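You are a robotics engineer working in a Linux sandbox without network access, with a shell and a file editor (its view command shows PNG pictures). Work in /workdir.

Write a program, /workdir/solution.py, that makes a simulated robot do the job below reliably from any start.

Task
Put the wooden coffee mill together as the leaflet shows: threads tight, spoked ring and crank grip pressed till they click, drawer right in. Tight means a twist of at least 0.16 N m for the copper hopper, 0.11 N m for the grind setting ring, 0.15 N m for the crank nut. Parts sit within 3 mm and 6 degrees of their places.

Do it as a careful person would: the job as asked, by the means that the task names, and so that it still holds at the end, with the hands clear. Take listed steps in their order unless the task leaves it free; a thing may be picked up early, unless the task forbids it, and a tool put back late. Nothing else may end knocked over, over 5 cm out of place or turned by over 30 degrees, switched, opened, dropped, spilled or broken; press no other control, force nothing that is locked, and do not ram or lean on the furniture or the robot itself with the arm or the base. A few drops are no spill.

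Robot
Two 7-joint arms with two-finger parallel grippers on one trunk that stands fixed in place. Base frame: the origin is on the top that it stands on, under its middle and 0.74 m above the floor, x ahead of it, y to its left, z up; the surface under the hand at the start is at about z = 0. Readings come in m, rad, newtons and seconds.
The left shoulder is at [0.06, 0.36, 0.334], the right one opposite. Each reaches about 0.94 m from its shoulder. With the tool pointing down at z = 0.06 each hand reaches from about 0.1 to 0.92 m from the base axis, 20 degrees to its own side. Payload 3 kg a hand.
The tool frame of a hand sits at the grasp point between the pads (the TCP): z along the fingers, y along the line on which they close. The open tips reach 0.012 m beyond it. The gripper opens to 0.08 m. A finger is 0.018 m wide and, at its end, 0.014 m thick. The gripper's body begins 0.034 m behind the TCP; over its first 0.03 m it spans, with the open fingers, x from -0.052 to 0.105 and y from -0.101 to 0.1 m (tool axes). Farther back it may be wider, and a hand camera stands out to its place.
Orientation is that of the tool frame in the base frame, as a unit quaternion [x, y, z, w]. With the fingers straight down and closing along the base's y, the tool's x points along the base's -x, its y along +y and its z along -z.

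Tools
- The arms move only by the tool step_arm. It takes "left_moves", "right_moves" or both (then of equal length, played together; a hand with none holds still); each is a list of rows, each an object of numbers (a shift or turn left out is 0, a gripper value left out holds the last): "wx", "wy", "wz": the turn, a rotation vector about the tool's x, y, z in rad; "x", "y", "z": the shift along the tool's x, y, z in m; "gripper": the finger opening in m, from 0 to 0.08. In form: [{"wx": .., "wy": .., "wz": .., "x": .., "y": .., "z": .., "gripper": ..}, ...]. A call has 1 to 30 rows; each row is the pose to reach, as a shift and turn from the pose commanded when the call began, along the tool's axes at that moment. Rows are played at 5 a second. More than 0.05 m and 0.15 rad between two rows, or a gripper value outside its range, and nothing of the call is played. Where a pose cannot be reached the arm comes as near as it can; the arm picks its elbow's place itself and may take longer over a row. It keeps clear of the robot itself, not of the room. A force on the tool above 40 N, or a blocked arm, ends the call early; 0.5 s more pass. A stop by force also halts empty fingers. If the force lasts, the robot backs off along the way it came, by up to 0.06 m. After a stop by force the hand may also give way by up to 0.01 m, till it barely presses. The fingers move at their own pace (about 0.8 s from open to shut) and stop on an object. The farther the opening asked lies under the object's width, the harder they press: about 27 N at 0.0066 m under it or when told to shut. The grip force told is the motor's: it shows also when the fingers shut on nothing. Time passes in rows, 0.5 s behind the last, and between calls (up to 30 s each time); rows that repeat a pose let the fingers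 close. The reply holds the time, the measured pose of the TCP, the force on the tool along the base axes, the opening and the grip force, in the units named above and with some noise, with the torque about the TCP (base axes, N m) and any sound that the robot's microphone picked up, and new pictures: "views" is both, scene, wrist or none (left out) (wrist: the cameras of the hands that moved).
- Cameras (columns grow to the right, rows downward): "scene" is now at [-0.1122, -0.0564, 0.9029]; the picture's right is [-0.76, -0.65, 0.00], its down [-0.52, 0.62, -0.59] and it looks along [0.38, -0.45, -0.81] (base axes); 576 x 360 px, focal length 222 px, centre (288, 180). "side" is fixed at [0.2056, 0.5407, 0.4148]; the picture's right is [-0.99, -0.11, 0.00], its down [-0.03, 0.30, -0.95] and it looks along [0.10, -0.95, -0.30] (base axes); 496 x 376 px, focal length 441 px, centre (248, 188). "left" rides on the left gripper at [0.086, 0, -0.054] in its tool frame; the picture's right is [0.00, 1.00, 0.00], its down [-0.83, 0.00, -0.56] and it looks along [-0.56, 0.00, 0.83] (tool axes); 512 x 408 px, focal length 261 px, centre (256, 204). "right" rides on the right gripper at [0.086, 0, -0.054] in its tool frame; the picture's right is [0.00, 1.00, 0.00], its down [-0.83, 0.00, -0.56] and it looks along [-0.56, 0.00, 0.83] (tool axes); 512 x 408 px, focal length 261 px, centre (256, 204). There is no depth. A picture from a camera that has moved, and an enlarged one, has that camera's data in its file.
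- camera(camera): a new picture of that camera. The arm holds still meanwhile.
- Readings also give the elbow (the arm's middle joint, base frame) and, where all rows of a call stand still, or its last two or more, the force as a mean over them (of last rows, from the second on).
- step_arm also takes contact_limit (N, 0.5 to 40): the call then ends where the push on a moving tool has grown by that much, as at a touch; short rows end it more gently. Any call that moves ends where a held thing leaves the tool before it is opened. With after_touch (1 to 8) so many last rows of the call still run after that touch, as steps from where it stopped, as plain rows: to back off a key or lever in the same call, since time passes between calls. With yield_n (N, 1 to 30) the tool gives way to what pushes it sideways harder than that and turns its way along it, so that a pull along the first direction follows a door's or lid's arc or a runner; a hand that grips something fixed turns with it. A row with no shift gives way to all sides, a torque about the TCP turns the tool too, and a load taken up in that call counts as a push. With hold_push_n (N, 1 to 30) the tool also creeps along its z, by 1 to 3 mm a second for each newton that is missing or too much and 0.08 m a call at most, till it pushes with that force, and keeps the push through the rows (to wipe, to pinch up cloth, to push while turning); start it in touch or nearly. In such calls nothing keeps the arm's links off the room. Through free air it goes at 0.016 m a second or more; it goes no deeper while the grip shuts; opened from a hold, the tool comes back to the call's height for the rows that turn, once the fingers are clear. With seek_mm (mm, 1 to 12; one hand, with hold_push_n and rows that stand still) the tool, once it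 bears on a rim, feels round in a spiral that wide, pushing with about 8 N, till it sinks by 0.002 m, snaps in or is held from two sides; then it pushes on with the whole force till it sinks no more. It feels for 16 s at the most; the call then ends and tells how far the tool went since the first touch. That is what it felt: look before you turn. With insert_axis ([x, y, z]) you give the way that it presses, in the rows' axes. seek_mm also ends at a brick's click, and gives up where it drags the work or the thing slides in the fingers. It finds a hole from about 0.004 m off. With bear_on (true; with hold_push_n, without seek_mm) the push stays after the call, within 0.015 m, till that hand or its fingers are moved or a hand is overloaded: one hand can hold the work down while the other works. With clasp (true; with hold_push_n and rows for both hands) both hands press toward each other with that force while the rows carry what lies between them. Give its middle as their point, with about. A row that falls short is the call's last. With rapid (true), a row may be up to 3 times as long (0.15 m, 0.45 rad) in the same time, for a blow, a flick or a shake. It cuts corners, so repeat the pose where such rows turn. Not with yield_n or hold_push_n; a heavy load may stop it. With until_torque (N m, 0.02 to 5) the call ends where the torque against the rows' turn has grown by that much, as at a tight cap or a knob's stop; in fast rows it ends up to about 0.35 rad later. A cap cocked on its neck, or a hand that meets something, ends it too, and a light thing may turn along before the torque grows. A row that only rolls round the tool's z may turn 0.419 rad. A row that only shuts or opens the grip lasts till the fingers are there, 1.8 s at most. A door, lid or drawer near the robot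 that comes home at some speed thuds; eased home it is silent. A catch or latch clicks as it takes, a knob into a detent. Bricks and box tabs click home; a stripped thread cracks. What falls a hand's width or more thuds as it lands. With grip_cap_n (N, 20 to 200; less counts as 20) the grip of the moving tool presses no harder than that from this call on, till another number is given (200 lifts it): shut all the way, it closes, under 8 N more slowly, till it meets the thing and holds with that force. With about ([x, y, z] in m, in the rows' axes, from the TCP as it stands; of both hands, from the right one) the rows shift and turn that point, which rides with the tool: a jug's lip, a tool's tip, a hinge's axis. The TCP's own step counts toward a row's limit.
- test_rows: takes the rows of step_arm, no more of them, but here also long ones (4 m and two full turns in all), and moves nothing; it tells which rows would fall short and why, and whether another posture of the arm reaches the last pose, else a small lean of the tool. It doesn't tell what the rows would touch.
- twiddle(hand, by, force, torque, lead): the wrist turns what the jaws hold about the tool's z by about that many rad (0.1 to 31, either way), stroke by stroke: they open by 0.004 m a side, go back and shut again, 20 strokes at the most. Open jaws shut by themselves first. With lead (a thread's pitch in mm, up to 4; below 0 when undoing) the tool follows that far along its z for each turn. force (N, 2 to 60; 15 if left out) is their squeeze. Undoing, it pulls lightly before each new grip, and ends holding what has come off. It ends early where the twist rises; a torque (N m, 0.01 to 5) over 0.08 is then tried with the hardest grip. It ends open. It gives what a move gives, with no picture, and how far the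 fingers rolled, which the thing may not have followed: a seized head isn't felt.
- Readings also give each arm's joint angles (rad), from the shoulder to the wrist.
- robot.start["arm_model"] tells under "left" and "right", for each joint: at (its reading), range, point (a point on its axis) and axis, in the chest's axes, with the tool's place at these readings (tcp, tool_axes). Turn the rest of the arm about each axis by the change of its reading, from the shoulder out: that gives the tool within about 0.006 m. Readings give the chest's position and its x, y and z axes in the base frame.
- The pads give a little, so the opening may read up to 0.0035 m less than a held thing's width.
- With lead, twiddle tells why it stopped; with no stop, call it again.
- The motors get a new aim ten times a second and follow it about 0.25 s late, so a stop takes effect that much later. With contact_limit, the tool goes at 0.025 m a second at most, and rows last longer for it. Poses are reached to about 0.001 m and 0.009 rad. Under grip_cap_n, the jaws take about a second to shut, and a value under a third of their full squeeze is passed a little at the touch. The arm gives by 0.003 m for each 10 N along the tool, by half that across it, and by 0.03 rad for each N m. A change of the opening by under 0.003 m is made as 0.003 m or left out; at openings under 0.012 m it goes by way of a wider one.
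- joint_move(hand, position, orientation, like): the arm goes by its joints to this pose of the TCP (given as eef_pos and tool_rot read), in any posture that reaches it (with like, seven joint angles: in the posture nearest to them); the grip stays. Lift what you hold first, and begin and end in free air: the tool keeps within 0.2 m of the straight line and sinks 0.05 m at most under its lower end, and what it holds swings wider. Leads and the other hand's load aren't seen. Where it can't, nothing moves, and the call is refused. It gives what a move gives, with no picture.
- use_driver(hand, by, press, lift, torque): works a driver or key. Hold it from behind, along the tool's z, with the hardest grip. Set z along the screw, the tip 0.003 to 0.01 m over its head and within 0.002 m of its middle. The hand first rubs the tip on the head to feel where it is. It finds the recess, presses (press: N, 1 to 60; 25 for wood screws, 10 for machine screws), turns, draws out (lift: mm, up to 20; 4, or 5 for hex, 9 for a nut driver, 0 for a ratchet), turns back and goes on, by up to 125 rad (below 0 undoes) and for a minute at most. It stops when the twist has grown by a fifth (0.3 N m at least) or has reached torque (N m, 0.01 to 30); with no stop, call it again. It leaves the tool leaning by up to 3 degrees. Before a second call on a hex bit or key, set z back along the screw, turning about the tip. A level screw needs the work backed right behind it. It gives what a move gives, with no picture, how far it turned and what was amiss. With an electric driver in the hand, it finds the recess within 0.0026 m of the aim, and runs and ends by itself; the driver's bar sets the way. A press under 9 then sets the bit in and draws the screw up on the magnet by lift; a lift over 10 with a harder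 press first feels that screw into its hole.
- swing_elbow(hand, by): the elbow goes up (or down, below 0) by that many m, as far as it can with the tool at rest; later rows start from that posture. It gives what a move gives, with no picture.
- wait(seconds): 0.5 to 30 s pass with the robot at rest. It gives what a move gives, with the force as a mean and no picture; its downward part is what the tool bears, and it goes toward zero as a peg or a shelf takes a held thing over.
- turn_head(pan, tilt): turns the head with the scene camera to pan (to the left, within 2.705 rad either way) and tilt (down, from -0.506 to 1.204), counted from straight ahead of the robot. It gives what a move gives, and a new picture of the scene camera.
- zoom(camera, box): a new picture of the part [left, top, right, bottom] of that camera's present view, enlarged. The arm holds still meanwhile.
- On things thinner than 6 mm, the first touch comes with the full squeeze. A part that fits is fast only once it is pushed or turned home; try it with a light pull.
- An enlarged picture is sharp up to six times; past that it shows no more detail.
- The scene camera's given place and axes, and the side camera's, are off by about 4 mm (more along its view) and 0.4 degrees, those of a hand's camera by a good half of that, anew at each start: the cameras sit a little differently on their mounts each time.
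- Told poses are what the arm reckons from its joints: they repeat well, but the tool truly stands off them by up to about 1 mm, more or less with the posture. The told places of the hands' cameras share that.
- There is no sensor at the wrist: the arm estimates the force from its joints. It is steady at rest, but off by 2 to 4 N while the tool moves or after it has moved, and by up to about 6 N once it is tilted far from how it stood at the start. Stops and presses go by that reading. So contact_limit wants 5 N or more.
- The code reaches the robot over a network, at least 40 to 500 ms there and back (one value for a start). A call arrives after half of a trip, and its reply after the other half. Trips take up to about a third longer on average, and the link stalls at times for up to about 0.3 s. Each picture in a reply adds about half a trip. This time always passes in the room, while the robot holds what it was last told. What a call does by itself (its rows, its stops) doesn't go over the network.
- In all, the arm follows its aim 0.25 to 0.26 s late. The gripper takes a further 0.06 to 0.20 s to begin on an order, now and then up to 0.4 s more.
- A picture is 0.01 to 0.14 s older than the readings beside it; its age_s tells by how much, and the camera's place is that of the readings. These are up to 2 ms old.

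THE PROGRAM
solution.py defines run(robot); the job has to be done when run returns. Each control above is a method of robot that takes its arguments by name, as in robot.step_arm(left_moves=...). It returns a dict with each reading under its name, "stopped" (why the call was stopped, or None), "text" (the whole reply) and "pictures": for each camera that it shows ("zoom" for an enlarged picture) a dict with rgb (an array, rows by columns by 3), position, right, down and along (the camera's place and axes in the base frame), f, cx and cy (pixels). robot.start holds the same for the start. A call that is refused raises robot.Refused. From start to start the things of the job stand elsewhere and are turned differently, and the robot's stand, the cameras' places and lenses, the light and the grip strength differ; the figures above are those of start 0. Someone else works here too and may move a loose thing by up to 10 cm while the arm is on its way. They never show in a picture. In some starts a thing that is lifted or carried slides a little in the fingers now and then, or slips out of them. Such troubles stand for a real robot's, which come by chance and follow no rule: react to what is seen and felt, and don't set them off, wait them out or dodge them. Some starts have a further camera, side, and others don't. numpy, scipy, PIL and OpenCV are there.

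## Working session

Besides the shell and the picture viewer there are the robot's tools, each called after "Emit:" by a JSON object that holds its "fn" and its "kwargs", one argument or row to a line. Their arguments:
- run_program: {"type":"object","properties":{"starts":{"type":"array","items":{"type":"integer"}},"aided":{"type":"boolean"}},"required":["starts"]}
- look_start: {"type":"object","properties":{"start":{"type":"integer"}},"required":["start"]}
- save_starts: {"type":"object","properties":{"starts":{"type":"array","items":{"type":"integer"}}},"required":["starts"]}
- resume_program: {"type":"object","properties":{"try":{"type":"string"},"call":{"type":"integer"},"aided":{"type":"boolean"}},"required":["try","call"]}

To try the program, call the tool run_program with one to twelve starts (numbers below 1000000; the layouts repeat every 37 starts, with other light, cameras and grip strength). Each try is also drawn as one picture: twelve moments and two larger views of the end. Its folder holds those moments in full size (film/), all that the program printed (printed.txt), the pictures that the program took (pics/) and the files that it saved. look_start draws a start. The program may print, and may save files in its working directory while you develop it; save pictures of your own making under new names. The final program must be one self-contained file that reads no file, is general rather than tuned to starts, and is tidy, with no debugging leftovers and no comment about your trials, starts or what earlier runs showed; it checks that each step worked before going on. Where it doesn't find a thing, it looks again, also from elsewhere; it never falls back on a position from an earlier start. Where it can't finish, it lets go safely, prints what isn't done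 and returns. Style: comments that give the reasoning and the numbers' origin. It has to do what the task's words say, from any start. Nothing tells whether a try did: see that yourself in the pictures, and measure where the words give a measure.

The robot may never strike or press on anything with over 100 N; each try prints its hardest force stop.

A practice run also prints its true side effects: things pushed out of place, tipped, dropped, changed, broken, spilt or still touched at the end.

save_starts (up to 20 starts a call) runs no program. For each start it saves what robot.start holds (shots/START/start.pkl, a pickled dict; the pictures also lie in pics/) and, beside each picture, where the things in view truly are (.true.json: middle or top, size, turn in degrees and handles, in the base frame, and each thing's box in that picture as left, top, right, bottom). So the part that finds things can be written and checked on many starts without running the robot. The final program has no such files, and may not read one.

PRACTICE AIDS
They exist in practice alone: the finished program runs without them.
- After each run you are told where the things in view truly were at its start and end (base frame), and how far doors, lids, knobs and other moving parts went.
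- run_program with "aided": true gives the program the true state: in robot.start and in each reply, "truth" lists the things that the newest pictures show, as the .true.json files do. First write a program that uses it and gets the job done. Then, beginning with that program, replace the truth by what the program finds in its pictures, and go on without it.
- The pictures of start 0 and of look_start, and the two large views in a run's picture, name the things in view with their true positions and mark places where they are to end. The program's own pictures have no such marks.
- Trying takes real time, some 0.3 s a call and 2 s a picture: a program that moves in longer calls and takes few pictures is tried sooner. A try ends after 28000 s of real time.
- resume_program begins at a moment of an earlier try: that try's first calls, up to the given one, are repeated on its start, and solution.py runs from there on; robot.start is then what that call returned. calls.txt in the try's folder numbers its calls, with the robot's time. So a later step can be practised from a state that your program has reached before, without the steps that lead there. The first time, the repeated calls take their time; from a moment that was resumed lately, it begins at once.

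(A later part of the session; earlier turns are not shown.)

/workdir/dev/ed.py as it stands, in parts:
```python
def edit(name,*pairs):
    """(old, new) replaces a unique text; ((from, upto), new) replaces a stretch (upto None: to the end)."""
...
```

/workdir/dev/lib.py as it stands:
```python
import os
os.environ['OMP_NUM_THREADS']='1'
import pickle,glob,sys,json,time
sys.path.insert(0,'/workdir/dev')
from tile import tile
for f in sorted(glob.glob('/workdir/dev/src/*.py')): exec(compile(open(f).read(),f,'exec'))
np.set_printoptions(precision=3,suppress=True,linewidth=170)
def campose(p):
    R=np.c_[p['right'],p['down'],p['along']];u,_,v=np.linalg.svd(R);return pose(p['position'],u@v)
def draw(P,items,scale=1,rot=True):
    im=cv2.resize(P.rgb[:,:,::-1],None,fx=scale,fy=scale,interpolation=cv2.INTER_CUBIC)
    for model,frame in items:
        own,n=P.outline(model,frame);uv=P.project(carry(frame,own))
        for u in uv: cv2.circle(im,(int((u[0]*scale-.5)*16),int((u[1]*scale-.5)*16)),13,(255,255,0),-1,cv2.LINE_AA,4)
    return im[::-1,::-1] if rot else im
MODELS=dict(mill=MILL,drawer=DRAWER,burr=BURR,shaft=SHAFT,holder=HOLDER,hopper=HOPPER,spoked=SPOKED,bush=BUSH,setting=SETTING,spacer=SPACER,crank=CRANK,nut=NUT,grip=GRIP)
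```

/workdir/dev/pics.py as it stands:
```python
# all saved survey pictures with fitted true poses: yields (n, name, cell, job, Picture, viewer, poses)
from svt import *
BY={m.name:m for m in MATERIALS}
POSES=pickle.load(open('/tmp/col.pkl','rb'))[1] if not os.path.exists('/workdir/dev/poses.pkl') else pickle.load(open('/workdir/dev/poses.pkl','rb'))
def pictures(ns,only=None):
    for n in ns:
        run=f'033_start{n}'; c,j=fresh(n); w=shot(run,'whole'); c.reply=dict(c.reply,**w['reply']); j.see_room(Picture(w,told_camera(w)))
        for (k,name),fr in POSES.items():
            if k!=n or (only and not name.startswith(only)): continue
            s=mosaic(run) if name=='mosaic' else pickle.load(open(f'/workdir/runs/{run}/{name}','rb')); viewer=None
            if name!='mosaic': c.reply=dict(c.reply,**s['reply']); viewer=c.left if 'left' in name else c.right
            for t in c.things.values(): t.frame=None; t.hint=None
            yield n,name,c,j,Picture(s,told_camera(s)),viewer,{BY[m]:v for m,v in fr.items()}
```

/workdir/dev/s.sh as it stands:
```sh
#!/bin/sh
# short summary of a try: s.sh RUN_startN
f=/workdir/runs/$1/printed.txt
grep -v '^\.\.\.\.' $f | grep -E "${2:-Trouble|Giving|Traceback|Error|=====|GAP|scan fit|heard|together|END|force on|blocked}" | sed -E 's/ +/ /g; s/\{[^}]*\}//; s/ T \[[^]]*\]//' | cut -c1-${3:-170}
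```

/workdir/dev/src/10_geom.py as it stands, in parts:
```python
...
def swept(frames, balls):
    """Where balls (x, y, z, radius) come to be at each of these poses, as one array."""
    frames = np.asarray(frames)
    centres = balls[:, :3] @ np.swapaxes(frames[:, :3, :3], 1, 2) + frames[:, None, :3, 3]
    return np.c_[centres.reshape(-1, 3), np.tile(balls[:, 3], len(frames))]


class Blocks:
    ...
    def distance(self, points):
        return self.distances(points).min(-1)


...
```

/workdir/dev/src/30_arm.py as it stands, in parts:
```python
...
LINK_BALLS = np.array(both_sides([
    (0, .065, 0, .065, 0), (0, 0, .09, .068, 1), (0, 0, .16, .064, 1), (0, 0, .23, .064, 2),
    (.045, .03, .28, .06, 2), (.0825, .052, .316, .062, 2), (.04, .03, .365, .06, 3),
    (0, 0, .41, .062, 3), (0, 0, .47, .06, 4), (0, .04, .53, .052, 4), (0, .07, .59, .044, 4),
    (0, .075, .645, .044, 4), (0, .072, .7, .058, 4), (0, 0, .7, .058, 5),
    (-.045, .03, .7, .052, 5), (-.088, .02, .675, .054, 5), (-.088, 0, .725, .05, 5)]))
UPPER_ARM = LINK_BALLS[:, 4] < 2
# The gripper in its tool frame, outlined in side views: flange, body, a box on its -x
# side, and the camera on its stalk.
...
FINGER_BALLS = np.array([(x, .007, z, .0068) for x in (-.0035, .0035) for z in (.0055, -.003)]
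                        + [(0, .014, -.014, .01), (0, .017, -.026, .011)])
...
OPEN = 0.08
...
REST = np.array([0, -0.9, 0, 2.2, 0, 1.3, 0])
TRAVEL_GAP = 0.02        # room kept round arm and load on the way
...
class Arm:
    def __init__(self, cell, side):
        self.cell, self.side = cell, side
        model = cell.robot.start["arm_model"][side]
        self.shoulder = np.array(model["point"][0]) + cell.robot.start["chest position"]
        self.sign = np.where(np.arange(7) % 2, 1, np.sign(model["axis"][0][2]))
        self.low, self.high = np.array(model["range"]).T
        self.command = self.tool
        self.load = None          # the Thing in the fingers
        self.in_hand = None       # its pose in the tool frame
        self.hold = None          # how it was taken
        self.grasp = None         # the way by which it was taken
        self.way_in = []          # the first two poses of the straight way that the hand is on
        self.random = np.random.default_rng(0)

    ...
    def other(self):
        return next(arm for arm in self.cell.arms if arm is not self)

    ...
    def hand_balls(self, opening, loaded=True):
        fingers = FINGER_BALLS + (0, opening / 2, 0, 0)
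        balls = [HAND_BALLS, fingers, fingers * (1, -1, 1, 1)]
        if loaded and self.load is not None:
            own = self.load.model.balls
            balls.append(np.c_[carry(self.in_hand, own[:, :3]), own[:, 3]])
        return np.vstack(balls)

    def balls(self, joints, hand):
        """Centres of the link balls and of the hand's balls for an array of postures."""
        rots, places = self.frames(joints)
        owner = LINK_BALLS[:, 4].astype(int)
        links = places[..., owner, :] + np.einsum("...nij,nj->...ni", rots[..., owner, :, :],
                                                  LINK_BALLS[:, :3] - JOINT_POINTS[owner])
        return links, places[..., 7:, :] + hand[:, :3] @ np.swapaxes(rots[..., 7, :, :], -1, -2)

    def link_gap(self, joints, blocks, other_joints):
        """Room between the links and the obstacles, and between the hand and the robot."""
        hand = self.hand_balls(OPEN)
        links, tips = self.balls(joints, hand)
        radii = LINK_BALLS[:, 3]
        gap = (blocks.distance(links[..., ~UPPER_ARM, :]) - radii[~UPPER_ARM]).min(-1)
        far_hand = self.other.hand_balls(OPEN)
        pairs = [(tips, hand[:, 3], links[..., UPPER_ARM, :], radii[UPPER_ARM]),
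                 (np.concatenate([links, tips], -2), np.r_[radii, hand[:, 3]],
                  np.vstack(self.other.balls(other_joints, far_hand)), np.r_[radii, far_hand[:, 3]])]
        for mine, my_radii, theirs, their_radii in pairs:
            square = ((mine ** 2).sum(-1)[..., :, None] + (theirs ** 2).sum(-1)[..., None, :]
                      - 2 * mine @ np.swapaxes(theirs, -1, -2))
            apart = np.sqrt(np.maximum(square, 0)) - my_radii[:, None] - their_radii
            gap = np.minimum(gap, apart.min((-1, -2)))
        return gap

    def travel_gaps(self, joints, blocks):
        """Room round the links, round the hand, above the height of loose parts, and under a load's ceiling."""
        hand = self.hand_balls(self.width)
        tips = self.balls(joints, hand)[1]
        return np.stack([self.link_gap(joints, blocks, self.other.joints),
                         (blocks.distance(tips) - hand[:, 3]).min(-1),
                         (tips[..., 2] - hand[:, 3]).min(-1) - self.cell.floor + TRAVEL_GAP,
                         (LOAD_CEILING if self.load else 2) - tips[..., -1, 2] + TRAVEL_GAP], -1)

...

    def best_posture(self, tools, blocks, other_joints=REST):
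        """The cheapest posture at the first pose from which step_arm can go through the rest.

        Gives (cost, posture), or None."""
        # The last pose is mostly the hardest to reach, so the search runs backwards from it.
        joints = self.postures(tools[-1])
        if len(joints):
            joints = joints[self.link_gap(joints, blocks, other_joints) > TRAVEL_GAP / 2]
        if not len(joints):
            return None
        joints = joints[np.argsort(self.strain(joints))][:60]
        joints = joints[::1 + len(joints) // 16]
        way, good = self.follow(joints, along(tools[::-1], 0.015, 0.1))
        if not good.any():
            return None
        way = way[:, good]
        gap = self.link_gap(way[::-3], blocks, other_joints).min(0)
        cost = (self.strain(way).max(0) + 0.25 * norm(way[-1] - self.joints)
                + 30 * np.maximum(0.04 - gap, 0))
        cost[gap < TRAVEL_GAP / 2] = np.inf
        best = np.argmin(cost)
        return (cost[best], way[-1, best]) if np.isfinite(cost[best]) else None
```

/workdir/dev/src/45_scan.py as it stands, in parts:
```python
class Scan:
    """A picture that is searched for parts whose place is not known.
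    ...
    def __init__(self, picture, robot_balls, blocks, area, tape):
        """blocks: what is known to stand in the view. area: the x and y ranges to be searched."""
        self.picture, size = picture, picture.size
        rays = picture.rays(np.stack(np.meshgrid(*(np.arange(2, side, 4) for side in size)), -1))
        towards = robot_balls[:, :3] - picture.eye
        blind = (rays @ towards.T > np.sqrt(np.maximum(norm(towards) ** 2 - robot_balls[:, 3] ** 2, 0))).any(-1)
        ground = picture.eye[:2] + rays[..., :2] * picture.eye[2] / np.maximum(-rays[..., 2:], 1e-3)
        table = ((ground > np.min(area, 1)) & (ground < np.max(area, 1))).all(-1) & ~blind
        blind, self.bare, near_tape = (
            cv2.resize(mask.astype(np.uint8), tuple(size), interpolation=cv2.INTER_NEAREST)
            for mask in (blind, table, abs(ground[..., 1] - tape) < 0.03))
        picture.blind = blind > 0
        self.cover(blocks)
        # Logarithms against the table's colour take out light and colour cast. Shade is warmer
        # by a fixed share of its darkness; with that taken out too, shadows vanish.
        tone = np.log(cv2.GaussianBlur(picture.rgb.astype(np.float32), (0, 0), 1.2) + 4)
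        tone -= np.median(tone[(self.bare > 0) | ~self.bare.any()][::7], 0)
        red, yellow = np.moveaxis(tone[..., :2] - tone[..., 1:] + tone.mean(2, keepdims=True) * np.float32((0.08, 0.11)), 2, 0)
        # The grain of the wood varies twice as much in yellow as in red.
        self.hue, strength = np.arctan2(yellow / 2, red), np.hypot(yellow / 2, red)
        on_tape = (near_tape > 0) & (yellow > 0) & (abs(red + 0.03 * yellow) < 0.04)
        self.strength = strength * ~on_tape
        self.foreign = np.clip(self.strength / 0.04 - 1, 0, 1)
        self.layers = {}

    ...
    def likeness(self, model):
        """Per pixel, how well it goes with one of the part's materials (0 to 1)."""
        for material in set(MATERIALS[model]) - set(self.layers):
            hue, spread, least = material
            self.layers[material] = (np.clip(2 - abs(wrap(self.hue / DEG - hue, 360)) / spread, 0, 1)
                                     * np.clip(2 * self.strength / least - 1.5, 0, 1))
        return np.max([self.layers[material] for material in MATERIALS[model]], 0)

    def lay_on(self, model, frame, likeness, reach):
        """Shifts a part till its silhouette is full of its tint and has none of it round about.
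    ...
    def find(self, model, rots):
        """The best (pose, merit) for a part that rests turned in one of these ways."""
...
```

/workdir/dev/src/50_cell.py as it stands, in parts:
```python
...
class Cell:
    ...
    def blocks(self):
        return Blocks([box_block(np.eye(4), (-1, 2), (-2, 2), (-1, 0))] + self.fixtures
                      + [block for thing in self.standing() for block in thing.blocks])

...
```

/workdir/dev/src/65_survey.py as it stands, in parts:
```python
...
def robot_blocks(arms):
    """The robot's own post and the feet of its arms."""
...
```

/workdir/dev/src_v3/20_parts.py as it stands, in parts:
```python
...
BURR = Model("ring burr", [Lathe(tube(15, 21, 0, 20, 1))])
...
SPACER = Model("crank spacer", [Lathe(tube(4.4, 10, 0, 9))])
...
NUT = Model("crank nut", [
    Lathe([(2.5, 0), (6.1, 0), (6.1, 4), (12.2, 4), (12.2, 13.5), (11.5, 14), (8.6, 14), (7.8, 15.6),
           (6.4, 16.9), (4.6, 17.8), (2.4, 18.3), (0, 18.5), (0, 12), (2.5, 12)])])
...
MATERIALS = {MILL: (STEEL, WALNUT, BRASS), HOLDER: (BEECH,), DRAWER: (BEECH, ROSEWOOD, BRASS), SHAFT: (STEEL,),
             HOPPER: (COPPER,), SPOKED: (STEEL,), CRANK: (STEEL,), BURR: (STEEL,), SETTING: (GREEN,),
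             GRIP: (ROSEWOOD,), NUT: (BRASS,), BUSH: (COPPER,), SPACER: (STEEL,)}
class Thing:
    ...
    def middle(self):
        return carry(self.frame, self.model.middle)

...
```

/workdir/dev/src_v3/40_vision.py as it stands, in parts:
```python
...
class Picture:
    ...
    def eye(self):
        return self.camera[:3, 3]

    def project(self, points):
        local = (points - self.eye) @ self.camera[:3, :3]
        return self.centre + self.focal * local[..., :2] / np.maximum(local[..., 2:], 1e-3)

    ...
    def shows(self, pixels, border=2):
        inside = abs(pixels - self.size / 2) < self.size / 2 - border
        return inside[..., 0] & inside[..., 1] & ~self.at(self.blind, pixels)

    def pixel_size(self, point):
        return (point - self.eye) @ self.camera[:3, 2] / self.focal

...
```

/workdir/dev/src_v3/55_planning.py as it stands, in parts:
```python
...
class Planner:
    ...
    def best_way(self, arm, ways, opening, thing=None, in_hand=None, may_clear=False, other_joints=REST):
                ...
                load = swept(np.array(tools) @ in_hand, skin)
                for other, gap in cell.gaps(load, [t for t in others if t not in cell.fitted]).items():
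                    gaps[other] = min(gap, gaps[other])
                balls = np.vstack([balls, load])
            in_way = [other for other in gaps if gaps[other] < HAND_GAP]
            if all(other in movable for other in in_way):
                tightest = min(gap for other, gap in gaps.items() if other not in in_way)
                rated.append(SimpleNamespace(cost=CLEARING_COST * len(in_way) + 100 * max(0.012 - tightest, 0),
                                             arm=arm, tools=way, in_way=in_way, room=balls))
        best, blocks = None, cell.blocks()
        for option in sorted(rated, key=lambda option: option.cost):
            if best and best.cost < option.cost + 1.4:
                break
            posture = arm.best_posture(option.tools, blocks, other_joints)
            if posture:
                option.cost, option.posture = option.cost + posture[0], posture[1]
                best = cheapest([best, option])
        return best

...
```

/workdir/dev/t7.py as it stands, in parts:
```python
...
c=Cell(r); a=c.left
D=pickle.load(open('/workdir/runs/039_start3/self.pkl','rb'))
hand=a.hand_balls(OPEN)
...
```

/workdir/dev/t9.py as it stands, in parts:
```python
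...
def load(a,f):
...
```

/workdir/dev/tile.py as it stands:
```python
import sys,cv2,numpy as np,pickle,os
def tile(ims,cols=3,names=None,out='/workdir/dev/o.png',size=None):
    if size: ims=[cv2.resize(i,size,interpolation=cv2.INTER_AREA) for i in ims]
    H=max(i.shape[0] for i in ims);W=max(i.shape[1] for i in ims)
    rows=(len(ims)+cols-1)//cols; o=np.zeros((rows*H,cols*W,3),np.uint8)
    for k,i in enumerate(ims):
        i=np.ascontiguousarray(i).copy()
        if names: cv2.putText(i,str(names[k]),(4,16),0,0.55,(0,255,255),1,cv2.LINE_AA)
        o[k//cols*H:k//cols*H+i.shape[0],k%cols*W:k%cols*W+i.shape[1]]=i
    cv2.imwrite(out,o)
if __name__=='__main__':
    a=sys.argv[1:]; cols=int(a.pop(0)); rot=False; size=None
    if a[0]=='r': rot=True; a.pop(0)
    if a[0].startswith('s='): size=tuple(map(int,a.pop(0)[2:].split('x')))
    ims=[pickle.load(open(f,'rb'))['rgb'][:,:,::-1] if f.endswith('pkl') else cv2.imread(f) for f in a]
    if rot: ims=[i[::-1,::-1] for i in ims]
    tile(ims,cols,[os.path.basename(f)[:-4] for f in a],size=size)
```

```bash
cd /workdir; cp -r dev/src dev/src_v4; python3 - <<'E'
import sys; sys.path.insert(0,'dev'); from ed import edit
edit('30_arm.py',
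('UPPER_ARM = LINK_BALLS[:, 4] < 2\n','''UPPER_ARM, WRIST = LINK_BALLS[:, 4] < 2, LINK_BALLS[:, 4] > 3
# What the controller keeps the hands out of round an arm's base, as found with test_rows: a post
# and a foot, from under the shoulder with y towards the robot's middle. These radii are 8 mm
# less, since a posture is planned with 10 mm to spare.
BASE_BALLS = np.array([(.005, .006, z, .09) for z in np.linspace(.01, .25, 9)] + [(-.069, .021, .075, .112)])
'''),
('''        self.command = self.tool
        self.load = None ''','''        self.base = BASE_BALLS * (1, -np.sign(self.shoulder[1]), 1, 1) + (*self.shoulder[:2], 0, 0)
        self.command = self.tool
        self.load = None '''),
(('    def link_gap(','        for mine, my_radii'),'''    def link_gap(self, joints, blocks, other_joints, opening):
        """Room between the links and the obstacles, and between the hand and the robot."""
        hand, bare = self.hand_balls(opening), self.hand_balls(opening, loaded=False)
        links, tips = self.balls(joints, hand)
        radii = LINK_BALLS[:, 3]
        gap = (blocks.distance(links[..., ~UPPER_ARM, :]) - radii[~UPPER_ARM]).min(-1)
        far_hand, bases = self.other.hand_balls(OPEN), np.vstack([self.base, self.other.base])
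        # The controller takes the camera and the wrist for slimmer than these balls are.
        pairs = [(tips, hand[:, 3], links[..., UPPER_ARM, :], radii[UPPER_ARM]),
                 (links[..., WRIST, :], radii[WRIST] - 0.018, links[..., UPPER_ARM, :], radii[UPPER_ARM]),
                 (tips[..., :len(bare), :], bare[:, 3] - 0.013 * (bare[:, 0] > 0.04), bases[:, :3], bases[:, 3]),
                 (np.concatenate([links, tips], -2), np.r_[radii, hand[:, 3]],
                  np.vstack(self.other.balls(other_joints, far_hand)), np.r_[radii, far_hand[:, 3]])]
'''),
('self.link_gap(joints, blocks, self.other.joints),','self.link_gap(joints, blocks, self.other.joints, self.width),'),
('def best_posture(self, tools, blocks, other_joints=REST):','def best_posture(self, tools, opening, blocks, other_joints):'),
('self.link_gap(joints, blocks, other_joints) > TRAVEL_GAP / 2','self.link_gap(joints, blocks, other_joints, opening) > TRAVEL_GAP / 2'),
('self.link_gap(way[::-3], blocks, other_joints).min(0)','self.link_gap(way[::-3], blocks, other_joints, opening).min(0)'))
edit('55_planning.py',
('arm=arm, tools=way, in_way=in_way, room=balls))','arm=arm, tools=way, opening=opening, in_way=in_way, room=balls))'),
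('arm.best_posture(option.tools, blocks, other_joints)','arm.best_posture(option.tools, opening, blocks, other_joints)'))
E
sed -i 's/def link_gap(self, joints, blocks, other_joints, opening):/def link_gap(self, joints, blocks, other_joints, opening):/' dev/src/30_arm.py
dev/s.sh 037_start5 'scan fit|Trouble|Giving|SURVEY' 220 | head -30; dev/s.sh 037_start7 'scan fit|Trouble|Giving|SURVEY' 220| head -30
```

```text
[17] scan fit003 None body 0.82 holde 0.85 drawe 0.41 shaft 0.88 hoppe 0.89 ring 0.81 crank 0.86 burr 0.00 ring 0.86 grip 0.70 t84 nut 0.87 bush 0.69 space 0.78 | missing ['drawer', 'ring burr', 'crank grip', 'bronze bus
[29] scan fit005 right drawe 0.67 burr 0.00 grip 0.00 bush 0.00 | missing ['ring burr', 'crank grip', 'bronze bush'] 2s
[35] scan fit006 left burr 0.57 grip 0.00 bush 0.00 | missing ['ring burr', 'crank grip', 'bronze bush'] 0s
[40] scan fit007 right burr 0.00 grip 0.00 bush 0.00 | missing ['ring burr', 'crank grip', 'bronze bush'] 0s
[43] scan fit008 right burr 0.00 grip 0.00 bush 0.00 | missing ['ring burr', 'crank grip', 'bronze bush'] 0s
[47] scan fit009 right burr 0.00 grip 0.77 t84 bush 0.00 | missing ['ring burr', 'bronze bush'] 5s
[51] scan fit010 right burr 0.00 bush 0.84 | missing ['ring burr'] 7s
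[54] scan fit011 right burr 0.00 | missing ['ring burr'] 0s
[58] scan fit012 right burr 0.00 | missing ['ring burr'] 0s
[65] scan fit013 left burr 0.00 | missing ['ring burr'] 0s
[68] scan fit014 left burr 0.00 | missing ['ring burr'] 0s
[75] scan fit015 right burr 0.00 | missing ['ring burr'] 0s
[78] scan fit016 right burr 0.84 | missing [] 0s
[80] SURVEY tape -0.132 head error [-0.16 9.9 -0. ] body [ 432. -422.] y-81 t0; holder [ 371. -581.] y-81 t0; drawer [ 198. -573.] y-70 t0; burr [ 158. -451.] y0 t0; shaft [ 366. -546.] y-81 t1; hopper [ 447. -245.] y0 t
Trouble: the drawer is not right in. Trying again.
Trouble: the drawer is not right in. Trying again.
[153] scan fit028 None holde 0.85 shaft 0.87 hoppe 0.89 ring 0.82 crank 0.85 burr 0.00 ring 0.87 grip 0.69 t84 nut 0.89 bush 0.69 space 0.76 | missing ['ring burr', 'crank grip', 'bronze bush'] 26s
[158] scan fit029 left burr 0.00 grip 0.82 t84 bush 0.00 | missing ['ring burr', 'bronze bush'] 5s
[165] scan fit030 right burr 0.00 bush 0.74 | missing ['ring burr'] 8s
[169] scan fit031 right burr 0.00 | missing ['ring burr'] 0s
[177] scan fit032 left burr 0.64 | missing ['ring burr'] 0s
[182] scan fit033 right burr 0.00 | missing ['ring burr'] 0s
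[186] scan fit034 right burr 0.00 | missing ['ring burr'] 0s
[193] scan fit035 left burr 0.00 | missing ['ring burr'] 0s
[197] scan fit036 left burr 0.00 | missing ['ring burr'] 0s
[205] scan fit037 right burr 0.00 | missing ['ring burr'] 0s
[208] scan fit038 right burr 0.00 | missing ['ring burr'] 0s
[13] scan fit003 None body 0.92 holde 0.84 drawe 0.84 shaft 0.84 hoppe 0.88 ring 0.85 crank 0.87 burr 0.75 ring 0.82 grip 0.73 t84 nut 0.00 bush 0.76 space 0.83 | missing ['crank grip', 'crank nut', 'bronze bush'] 110s
[29] scan fit005 left grip 0.82 t84 nut 0.00 bush 0.00 | missing ['crank nut', 'bronze bush'] 5s
[33] scan fit006 left nut 0.00 bush 0.87 | missing ['crank nut'] 5s
[39] scan fit007 right nut 0.00 | missing ['crank nut'] 0s
[42] scan fit008 right nut 0.00 | missing ['crank nut'] 0s
[48] scan fit009 left nut 0.00 | missing ['crank nut'] 0s
[51] scan fit010 left nut 0.00 | missing ['crank nut'] 0s
[54] scan fit011 left nut 0.00 | missing ['crank nut'] 0s
[61] scan fit012 right nut 0.00 | missing ['crank nut'] 0s
[67] scan fit013 right nut 0.00 | missing ['crank nut'] 0s
[71] scan fit014 right nut 0.00 | missing ['crank nut'] 0s
[74] scan fit015 right nut 0.00 | missing ['crank nut'] 0s
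```

```bash
cd /workdir; python3 - <<'E'
import cv2,glob
a=cv2.imread(glob.glob('runs/037_start5/fit003_*.jpg')[0]); b=cv2.imread(glob.glob('runs/037_start7/fit003_*.jpg')[0]); print(a.shape,b.shape)
import numpy as np
s=lambda i:cv2.resize(i,(1000,int(i.shape[0]*1000/i.shape[1])),interpolation=cv2.INTER_AREA)
cv2.imwrite('dev/o.png',np.vstack([s(a),s(b)]))
E
grep -n "not right in" -B6 runs/037_start5/printed.txt | cut -c1-200 | head -30
```

```text
(1440, 1728, 3) (1080, 1728, 3)
29-[110] step_arm r {'contact_limit': 7.0} [ 343.7 -434.3   36.5] F [1.0, -1.0, -0.7] T [0.08, 0.09, 0.12] w 0.0 | stopped in row 18 (right hand): touch
30-[111] step_arm r {'contact_limit': 7.0} [ 344.5 -435.2   36.9] F [-0.2, -0.9, -0.5] T [0.12, 0.02, 0.15] w 0.0 | stopped in row 5 (right hand): touch
31-[112] step_arm r {'contact_limit': 7.0} [ 344.4 -434.3   36.5] F [0.3, -0.6, 0.5] T [0.12, -0.05, 0.03] w 0.0 | stopped in row 4 (right hand): touch
32-[118]   fit022 mill at [ 433.26 -421.32   -0.8 ] yaw -81.3 tilt 0.0 share 0.92 ERR [1.3 0.7] along 1.3 side r
33-[119]   fit023 drawer at [ 411.26 -424.56    9.07] yaw -81.3 tilt 0.0 share 0.68 ERR [-0.9  0.4] along -0.9 side r
34-[119] GAP drawer 2.2
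35:Trouble: the drawer is not right in. Trying again.
36-[123]   fit024 mill at [ 433.85 -421.39   -0.84] yaw -81.3 tilt 0.0 share 0.84 ERR [1.8 0.6] along 1.9 side r
37-[128] step_arm r {'contact_limit': 7.0} [ 343.2 -435.2   36.6] F [-0.7, -0.2, -1.8] T [-0.12, -0.08, -0.03] w 0.0 | stopped in row 11 (right hand): touch
38-[129] step_arm r {'contact_limit': 7.0} [ 343.3 -435.2   36.9] F [-0.4, -0.3, -1.6] T [0.0, -0.07, 0.04] w 0.0 | stopped in row 5 (right hand): touch
39-[134]   fit025 mill at [ 433.56 -421.24   -0.62] yaw -81.3 tilt 0.0 share 0.89 ERR [0.6 0.8] along 0.7 side r
40-[135]   fit026 drawer at [ 411.12 -424.7     9.36] yaw -81.3 tilt 0.0 share 0.72 ERR [-1.1  0.3] along -1.0 side r
41-[135] GAP drawer 2.7
42:Trouble: the drawer is not right in. Trying again.
```

View /workdir/dev/o.png

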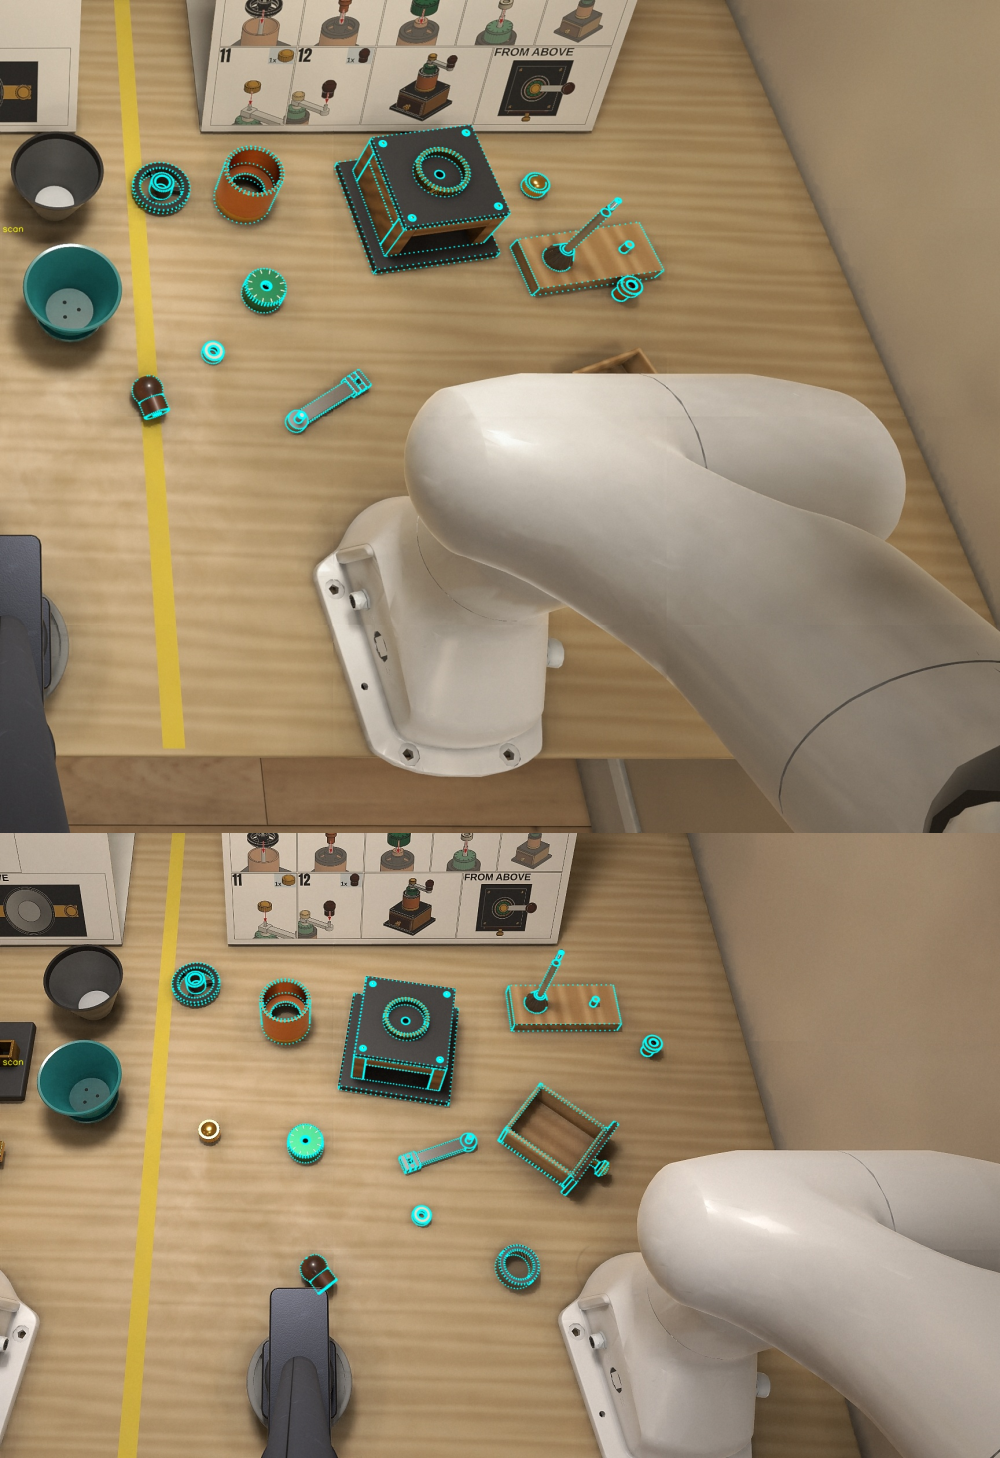

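```bash
cd /workdir; cat dev/sct2.py | head -40; python3 - <<'E'
import sys; sys.path.insert(0,'dev')
from lib import *
ims=[]
p=np.array([.269,.101,.01])
for f in sorted(glob.glob('runs/037_start7/fit0*.pkl'))[:40]:
    d=pickle.load(open(f,'rb')); P=Picture(d,d['camera']); u=P.project(p); r=int(.03/P.pixel_size(p))
    if P.shows(u,r) and r>10:
        u=u.astype(int); ims.append(cv2.resize(P.rgb[u[1]-r:u[1]+r,u[0]-r:u[0]+r,::-1],(200,200),interpolation=cv2.INTER_CUBIC)); cv2.putText(ims[-1],f[-7:-4],(2,14),0,.5,(0,0,255))
print(len(ims)); ims=ims[:6]
cv2.imwrite('dev/o.png',np.hstack(ims))
E
```

```text
# hand pictures: each part alone is missing, the rest is known
from pics import *
import svt
LOG=[]
def find(s,m,rots):
    f,mer=svt._find(s,m,rots); LOG.append((m,f,mer,s.lay_on(m,f,s.likeness(m),0)[1] if f is not None else 0)); return f,mer
Scan.find=find
for n,name,c,j,P0,viewer,fr in pictures(map(int,sys.argv[1:]),'hand'):
    out=[]; t=time.time()
    for m in fr:
        if m is SHAFT: continue
        P=Picture(dict(rgb=P0.rgb,f=P0.focal,cx=P0.centre[0],cy=P0.centre[1]),P0.camera); LOG.clear()
        for k,th in c.things.items(): th.frame=fr[k][0] if k in fr else upright(5,5); th.hint=None
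        c.things[m].frame=None
        if os.environ.get('HINT'): c.things[m].hint=np.zeros(3)
        j.scan(P,viewer); m,f,mer,reg=LOG[0]
        g,sh=fr[m]; vis=P.shows(P.project(carry(g,m.skin))).mean()
        ok=f is not None and norm(carry(f,m.middle)-carry(g,m.middle))<.007 and (abs(f[:3,2]@g[:3,2])>.93 if m in(BURR,SPACER) else f[:3,2]@g[:3,2]>.93) and (m.round or abs(wrap(yaw_of(f)-yaw_of(g),np.pi/2 if m is MILL else 2*np.pi))<.09)
        nm=m.name.split()[-1][:5] if m not in(BURR,SPOKED,SETTING) else {BURR:'burr',SPOKED:'spok',SETTING:'sett'}[m]
        if ok and mer>.72: out.append('%.0f'%(mer*100))
        elif ok: out.append('%s:%.0f(r%.0f)'%(nm,mer*100,reg*100))
        elif mer>.55: out.append('WRONG-%s:%.0f(r%.0f,d%.0f)'%(nm,mer*100,reg*100,1e3*norm(carry(f,m.middle)-carry(g,m.middle))))
        elif vis>.8 and sh>.6: out.append('MISS-%s'%nm)
    print(n,name[:6],'%.0fs'%(time.time()-t),' '.join(out),flush=True)
2
```

View /workdir/dev/o.png

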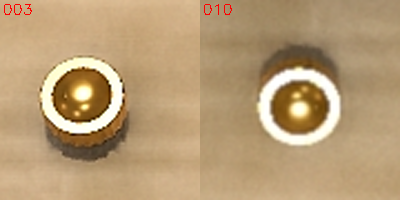

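```bash
cd /workdir; python3 dev/tile.py 3 runs/037_start5/fit006_*.jpg runs/037_start5/fit032_*.jpg runs/037_start5/fit016_*.jpg runs/037_start5/fit005_*.jpg runs/037_start5/fit013_*.jpg runs/037_start5/fit035_*.jpg; cat dev/tile.py
```

```text
import sys,cv2,numpy as np,pickle,os
def tile(ims,cols=3,names=None,out='/workdir/dev/o.png',size=None):
    if size: ims=[cv2.resize(i,size,interpolation=cv2.INTER_AREA) for i in ims]
    H=max(i.shape[0] for i in ims);W=max(i.shape[1] for i in ims)
    rows=(len(ims)+cols-1)//cols; o=np.zeros((rows*H,cols*W,3),np.uint8)
    for k,i in enumerate(ims):
        i=np.ascontiguousarray(i).copy()
        if names: cv2.putText(i,str(names[k]),(4,16),0,0.55,(0,255,255),1,cv2.LINE_AA)
        o[k//cols*H:k//cols*H+i.shape[0],k%cols*W:k%cols*W+i.shape[1]]=i
    cv2.imwrite(out,o)
if __name__=='__main__':
    a=sys.argv[1:]; cols=int(a.pop(0)); rot=False; size=None
    if a[0]=='r': rot=True; a.pop(0)
    if a[0].startswith('s='): size=tuple(map(int,a.pop(0)[2:].split('x')))
    ims=[pickle.load(open(f,'rb'))['rgb'][:,:,::-1] if f.endswith('pkl') else cv2.imread(f) for f in a]
    if rot: ims=[i[::-1,::-1] for i in ims]
    tile(ims,cols,[os.path.basename(f)[:-4] for f in a],size=size)
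```

View /workdir/dev/o.png

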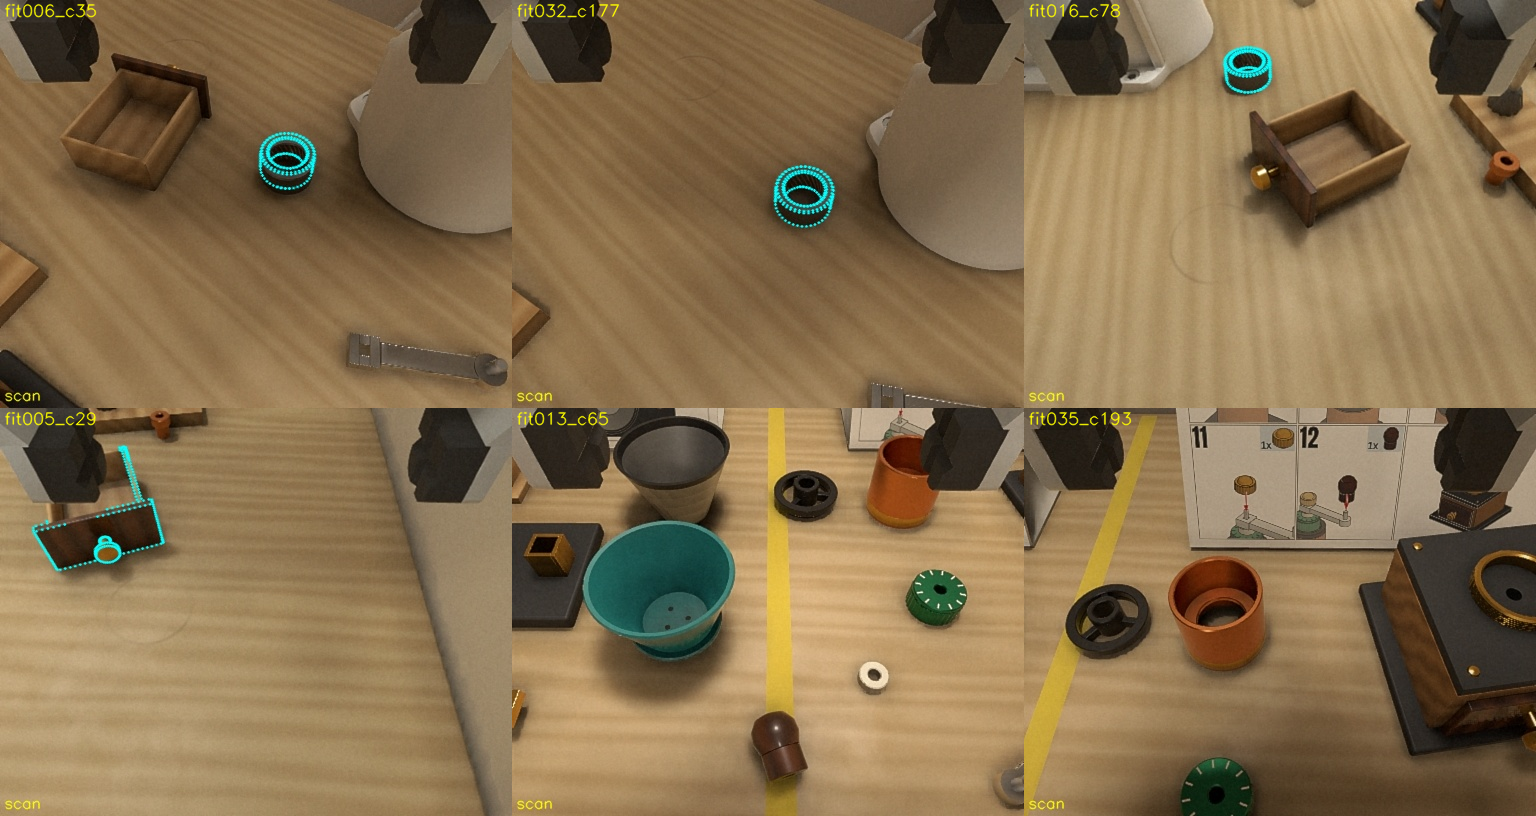

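```bash
cd /workdir; cat > dev/t12.py <<'E'
from lib import *
def load(f):
    d=pickle.load(open(f,'rb')); return Picture(d,d['camera']),d
def test(f,m,tape,blocks=[],rots=[np.eye(3)]):
    P,d=load(f)
    class A: shoulder=np.array([.06,-.36,.334])
    class B: shoulder=np.array([.06,.36,.334])
    balls=np.array([[9,9,9,.01]]) if d['tool'] is None else swept([d['tool']],np.vstack([FINGER_BALLS+(0,.04,0,.005),(FINGER_BALLS+(0,.04,0,.005))*(1,-1,1,1)]))
    s=Scan(P,balls,robot_blocks([A,B])+blocks,[(0,.72),(tape-.7,tape+.13)],tape)
    fr,mer=s.find(m,rots)
    if fr is None: print(f,'none'); return s
    print(f,m.name,fr[:3,3],'merit %.2f region %.2f'%(mer,s.lay_on(m,fr,s.likeness(m),0)[1])); return s
if __name__=='__main__':
  ims=[]
  for f,m,t in (('037_start5/fit006',BURR,-.132),('037_start5/fit032',BURR,-.132),('037_start5/fit016',BURR,-.132),('037_start7/fit010',NUT,.167),('037_start5/fit013',SPACER,-.132)):
    s=test('/workdir/runs/'+f+'.pkl',m,t); ims.append(cv2.cvtColor((s.likeness(m)*s.bare*255).astype(np.uint8),cv2.COLOR_GRAY2BGR)[::-1,::-1])
  tile(ims,3,size=(384,306))
E
cd dev; python3 t12.py
```

```text
/workdir/runs/037_start5/fit006.pkl ring burr [ 0.152 -0.453  0.   ] merit 0.53 region 0.41
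/workdir/runs/037_start5/fit032.pkl ring burr [ 0.154 -0.452  0.   ] merit 0.64 region 0.37
/workdir/runs/037_start5/fit016.pkl ring burr [ 0.158 -0.451  0.   ] merit 0.84 region 0.76
/workdir/runs/037_start7/fit010.pkl none
/workdir/runs/037_start5/fit013.pkl crank spacer [ 0.271 -0.198  0.   ] merit 0.81 region 0.73
```

View /workdir/dev/o.png

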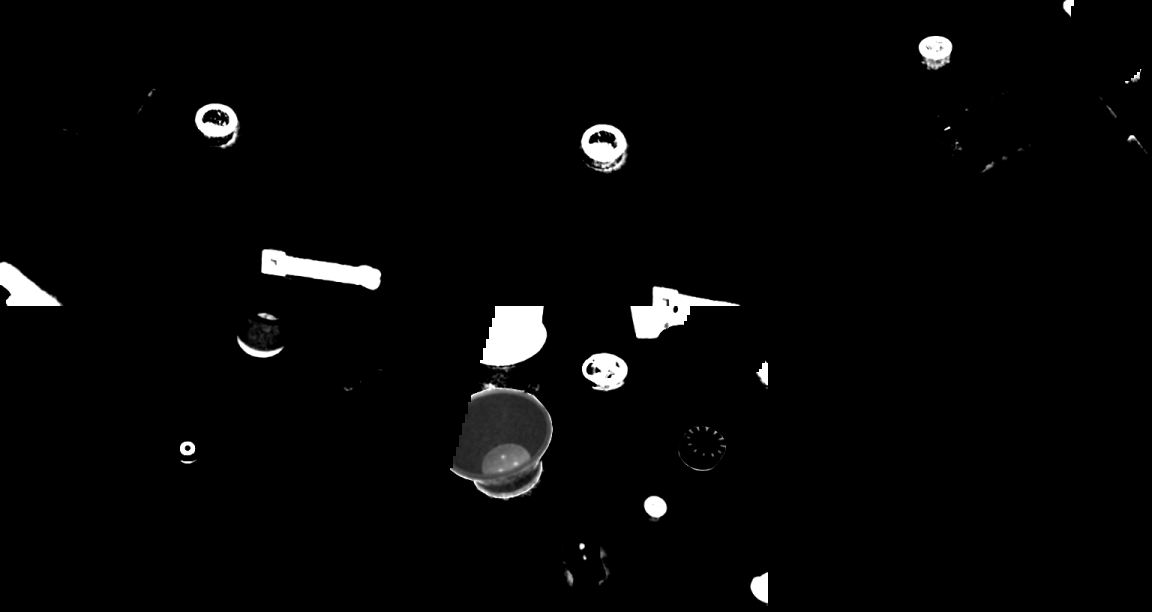

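```bash
cd /workdir; python3 - <<'E'
import sys; sys.path.insert(0,'dev'); from ed import edit
edit('45_scan.py',
('''        self.foreign = np.clip(self.strength / 0.04 - 1, 0, 1)
''','''        # Glare and black have no tint, and go with any part; no shadow is as dark as this.
        self.blank = np.clip(np.maximum((picture.rgb[..., 1] - 235.0) / 12, -1.05 - tone.mean(2) / 1) , 0, 1)
        self.foreign = np.maximum(np.clip(self.strength / 0.04 - 1, 0, 1), self.blank)
'''),
('return np.max([self.layers[material] for material in MATERIALS[model]], 0)','return np.max([self.blank] + [self.layers[material] for material in MATERIALS[model]], 0)'))
edit('45_scan.py',('np.clip(np.maximum((picture.rgb[..., 1] - 235.0) / 12, -1.05 - tone.mean(2) / 1) , 0, 1)','np.clip(np.maximum((picture.rgb[..., 1] - 235.0) / 12, (-0.9 - tone.mean(2)) / 0.3), 0, 1)'))
E
cd dev; python3 t12.py; cat pics.py sct.py svt.py | head -90
```

```text
/workdir/runs/037_start5/fit006.pkl ring burr [ 0.154 -0.452  0.   ] merit 0.78 region 0.62
/workdir/runs/037_start5/fit032.pkl ring burr [ 0.154 -0.452  0.   ] merit 0.79 region 0.66
/workdir/runs/037_start5/fit016.pkl ring burr [ 0.158 -0.451  0.   ] merit 0.87 region 0.81
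/workdir/runs/037_start7/fit010.pkl crank nut [0.27 0.1  0.  ] merit 0.74 region 0.54
/workdir/runs/037_start5/fit013.pkl crank spacer [ 0.271 -0.198  0.   ] merit 0.81 region 0.73
# all saved survey pictures with fitted true poses: yields (n, name, cell, job, Picture, viewer, poses)
from svt import *
BY={m.name:m for m in MATERIALS}
POSES=pickle.load(open('/tmp/col.pkl','rb'))[1] if not os.path.exists('/workdir/dev/poses.pkl') else pickle.load(open('/workdir/dev/poses.pkl','rb'))
def pictures(ns,only=None):
    for n in ns:
        run=f'033_start{n}'; c,j=fresh(n); w=shot(run,'whole'); c.reply=dict(c.reply,**w['reply']); j.see_room(Picture(w,told_camera(w)))
        for (k,name),fr in POSES.items():
            if k!=n or (only and not name.startswith(only)): continue
            s=mosaic(run) if name=='mosaic' else pickle.load(open(f'/workdir/runs/{run}/{name}','rb')); viewer=None
            if name!='mosaic': c.reply=dict(c.reply,**s['reply']); viewer=c.left if 'left' in name else c.right
            for t in c.things.values(): t.frame=None; t.hint=None
            yield n,name,c,j,Picture(s,told_camera(s)),viewer,{BY[m]:v for m,v in fr.items()}
# scan test on all saved pictures: merit of each find, and whether it is right
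from pics import *
import svt
LOG=[]
def find(s,m,rots):
    f,mer=svt._find(s,m,rots); LOG.append((m,f,mer,s.lay_on(m,f,s.likeness(m),0)[1] if f is not None else 0)); return f,mer
Scan.find=find
only=os.environ.get('ONLY')
for n,name,c,j,P,viewer,fr in pictures(map(int,sys.argv[1:]),only):
    LOG.clear(); t=time.time()
    if os.environ.get('HINT'):
        for th in c.things.values():
            if th.model.round and th.model is not SHAFT: th.hint=np.zeros(3)
    sc=j.scan(P,viewer); out=[]
    for m,f,mer,reg in LOG:
        if m not in fr: continue
        g,sh=fr[m]; vis=P.shows(P.project(carry(g,m.skin))).mean()
        ok=f is not None and norm(carry(f,m.middle)-carry(g,m.middle))<.007 and (abs(f[:3,2]@g[:3,2])>.93 if m in(BURR,SPACER) else f[:3,2]@g[:3,2]>.93) and (m.round or abs(wrap(yaw_of(f)-yaw_of(g),np.pi/2 if m is MILL else 2*np.pi))<.09)
        nm=m.name.split()[-1][:5] if m not in(BURR,SPOKED,SETTING) else {BURR:'burr',SPOKED:'spok',SETTING:'sett'}[m]
        if ok and mer>.75: out.append('%.0f'%(mer*100))
        elif ok: out.append('%s:%.0f(r%.0f)'%(nm,mer*100,reg*100))
        elif mer>.55: out.append('WRONG-%s:%.0f(r%.0f,d%.0f)'%(nm,mer*100,reg*100,1e3*norm(carry(f,m.middle)-carry(g,m.middle))))
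        elif vis>.8 and sh>.6: out.append('MISS-%s'%nm)
    print(n,name[:6],'%.0fs'%(time.time()-t),' '.join(out),flush=True)
# offline test of the survey on the saved survey pictures
import off
from off import *
from sv import shot,mosaic
off.fit=off._fit
def true_poses(n):
    return pickle.load(open(f'/workdir/runs/033_start{n}/truth.pkl','rb'))
def report(c,T,tag):
    out=[];E=[]
    for name,t in T.items():
        m=SHORT.get(name)
        if m is None or m=='leaflet': continue
        th=c.things[m]
        if th.frame is None: out.append('MISSING %s %s'%(m.name,np.round(t['centre'][:2],2))); continue
        e=(th.middle-t['centre'])[:2]*1e3; E.append((m,e,th,t))
    med=np.median([e for _,e,_,_ in E],0) if E else 0
    for m,e,th,t in E:
        dy=wrap(yaw_of(th.frame)-t['yaw']*DEG,np.pi/2 if m is MILL else 2*np.pi)/DEG if not m.round else 0
        if norm(e-med)>4.5 or abs(dy)>4 or abs(tilt_of(th.frame)/DEG-t['tilt'])>6: out.append('OFF %s %s yaw %.0f tilt %.0f/%d'%(m.name,(e-med).round(1),dy,tilt_of(th.frame)/DEG,t['tilt']))
    print(tag,'shift',np.round(med,1),out)
_find=Scan.find; MER=[]
def find(s,m,*a):
    t=time.time(); f,mer=_find(s,m,*a); MER.append('%s %.2f'%(m.name.split()[-1][:5],mer)+(' %.0fs'%(time.time()-t) if time.time()-t>2 else '')); return f,mer
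Scan.find=find
def fresh(n):
    r=Mock(n); c=Cell(r); r.cell=c; return c,Job(c)
def surveyed(n,show=True):
    c,j=fresh(n); run=f'033_start{n}'; T=true_poses(n)
    w=shot(run,'whole'); c.reply=dict(c.reply,**w['reply']); j.see_room(Picture(w,told_camera(w)))
    s=mosaic(run); P=Picture(s,told_camera(s)); t0=time.time(); MER.clear(); sc=j.scan(P)
    if show: print(n,'%.0fs'%(time.time()-t0),' '.join(MER)); report(c,T,'   ')
    return c,j,P,sc,T
if __name__=='__main__':
    ims=[]
    for n in map(int,sys.argv[1:]):
        c,j,P,sc,T=surveyed(n)
        im=draw(P,[(t.model,t.frame) for t in c.standing()],1,False).copy(); im[sc.bare==0]//=2
        for b in sc.blobs(): im[b[:,1],b[:,0]]=(0,0,255)
        ims.append(cv2.resize(im,(900,600),interpolation=cv2.INTER_AREA))
        for f in []:
            s=pickle.load(open(f,'rb')); c.reply=dict(c.reply,**s['reply']); a=getattr(c,'left' if 'left' in f else 'right')
            keep={t:t.frame for t in c.things.values()}; 
            if c.mill.frame is not None:
                H=Picture(s,told_camera(s)); c.mill.frame=true_frame(MILL,T['wooden coffee mill'])
                for Q in (H,):
                    sc_=[]
                    for q in range(4):
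                        fr=c.search(Q,MILL,c.mill.frame,.012,.05)[0] if q==0 else fr
                        frame=fr@upright(0,0,0,q*np.pi/2); own,nn=Q.outline(POSTS,frame); fac=unit(carry(inverse(frame),Q.eye)-POSTS.middle)[1]
                        if len(own)>=20 and fac<-.25: sc_.append('q%d %.2f(%.2f)'%(q,Q.agreement(Q.project(carry(frame,own)),nn,1.5).mean(),fac))
                    print('     posts',os.path.basename(f),sc_)
            for t,fr in keep.items(): t.frame=fr
    tile(ims[:4],2,out='/workdir/dev/o.png')
```

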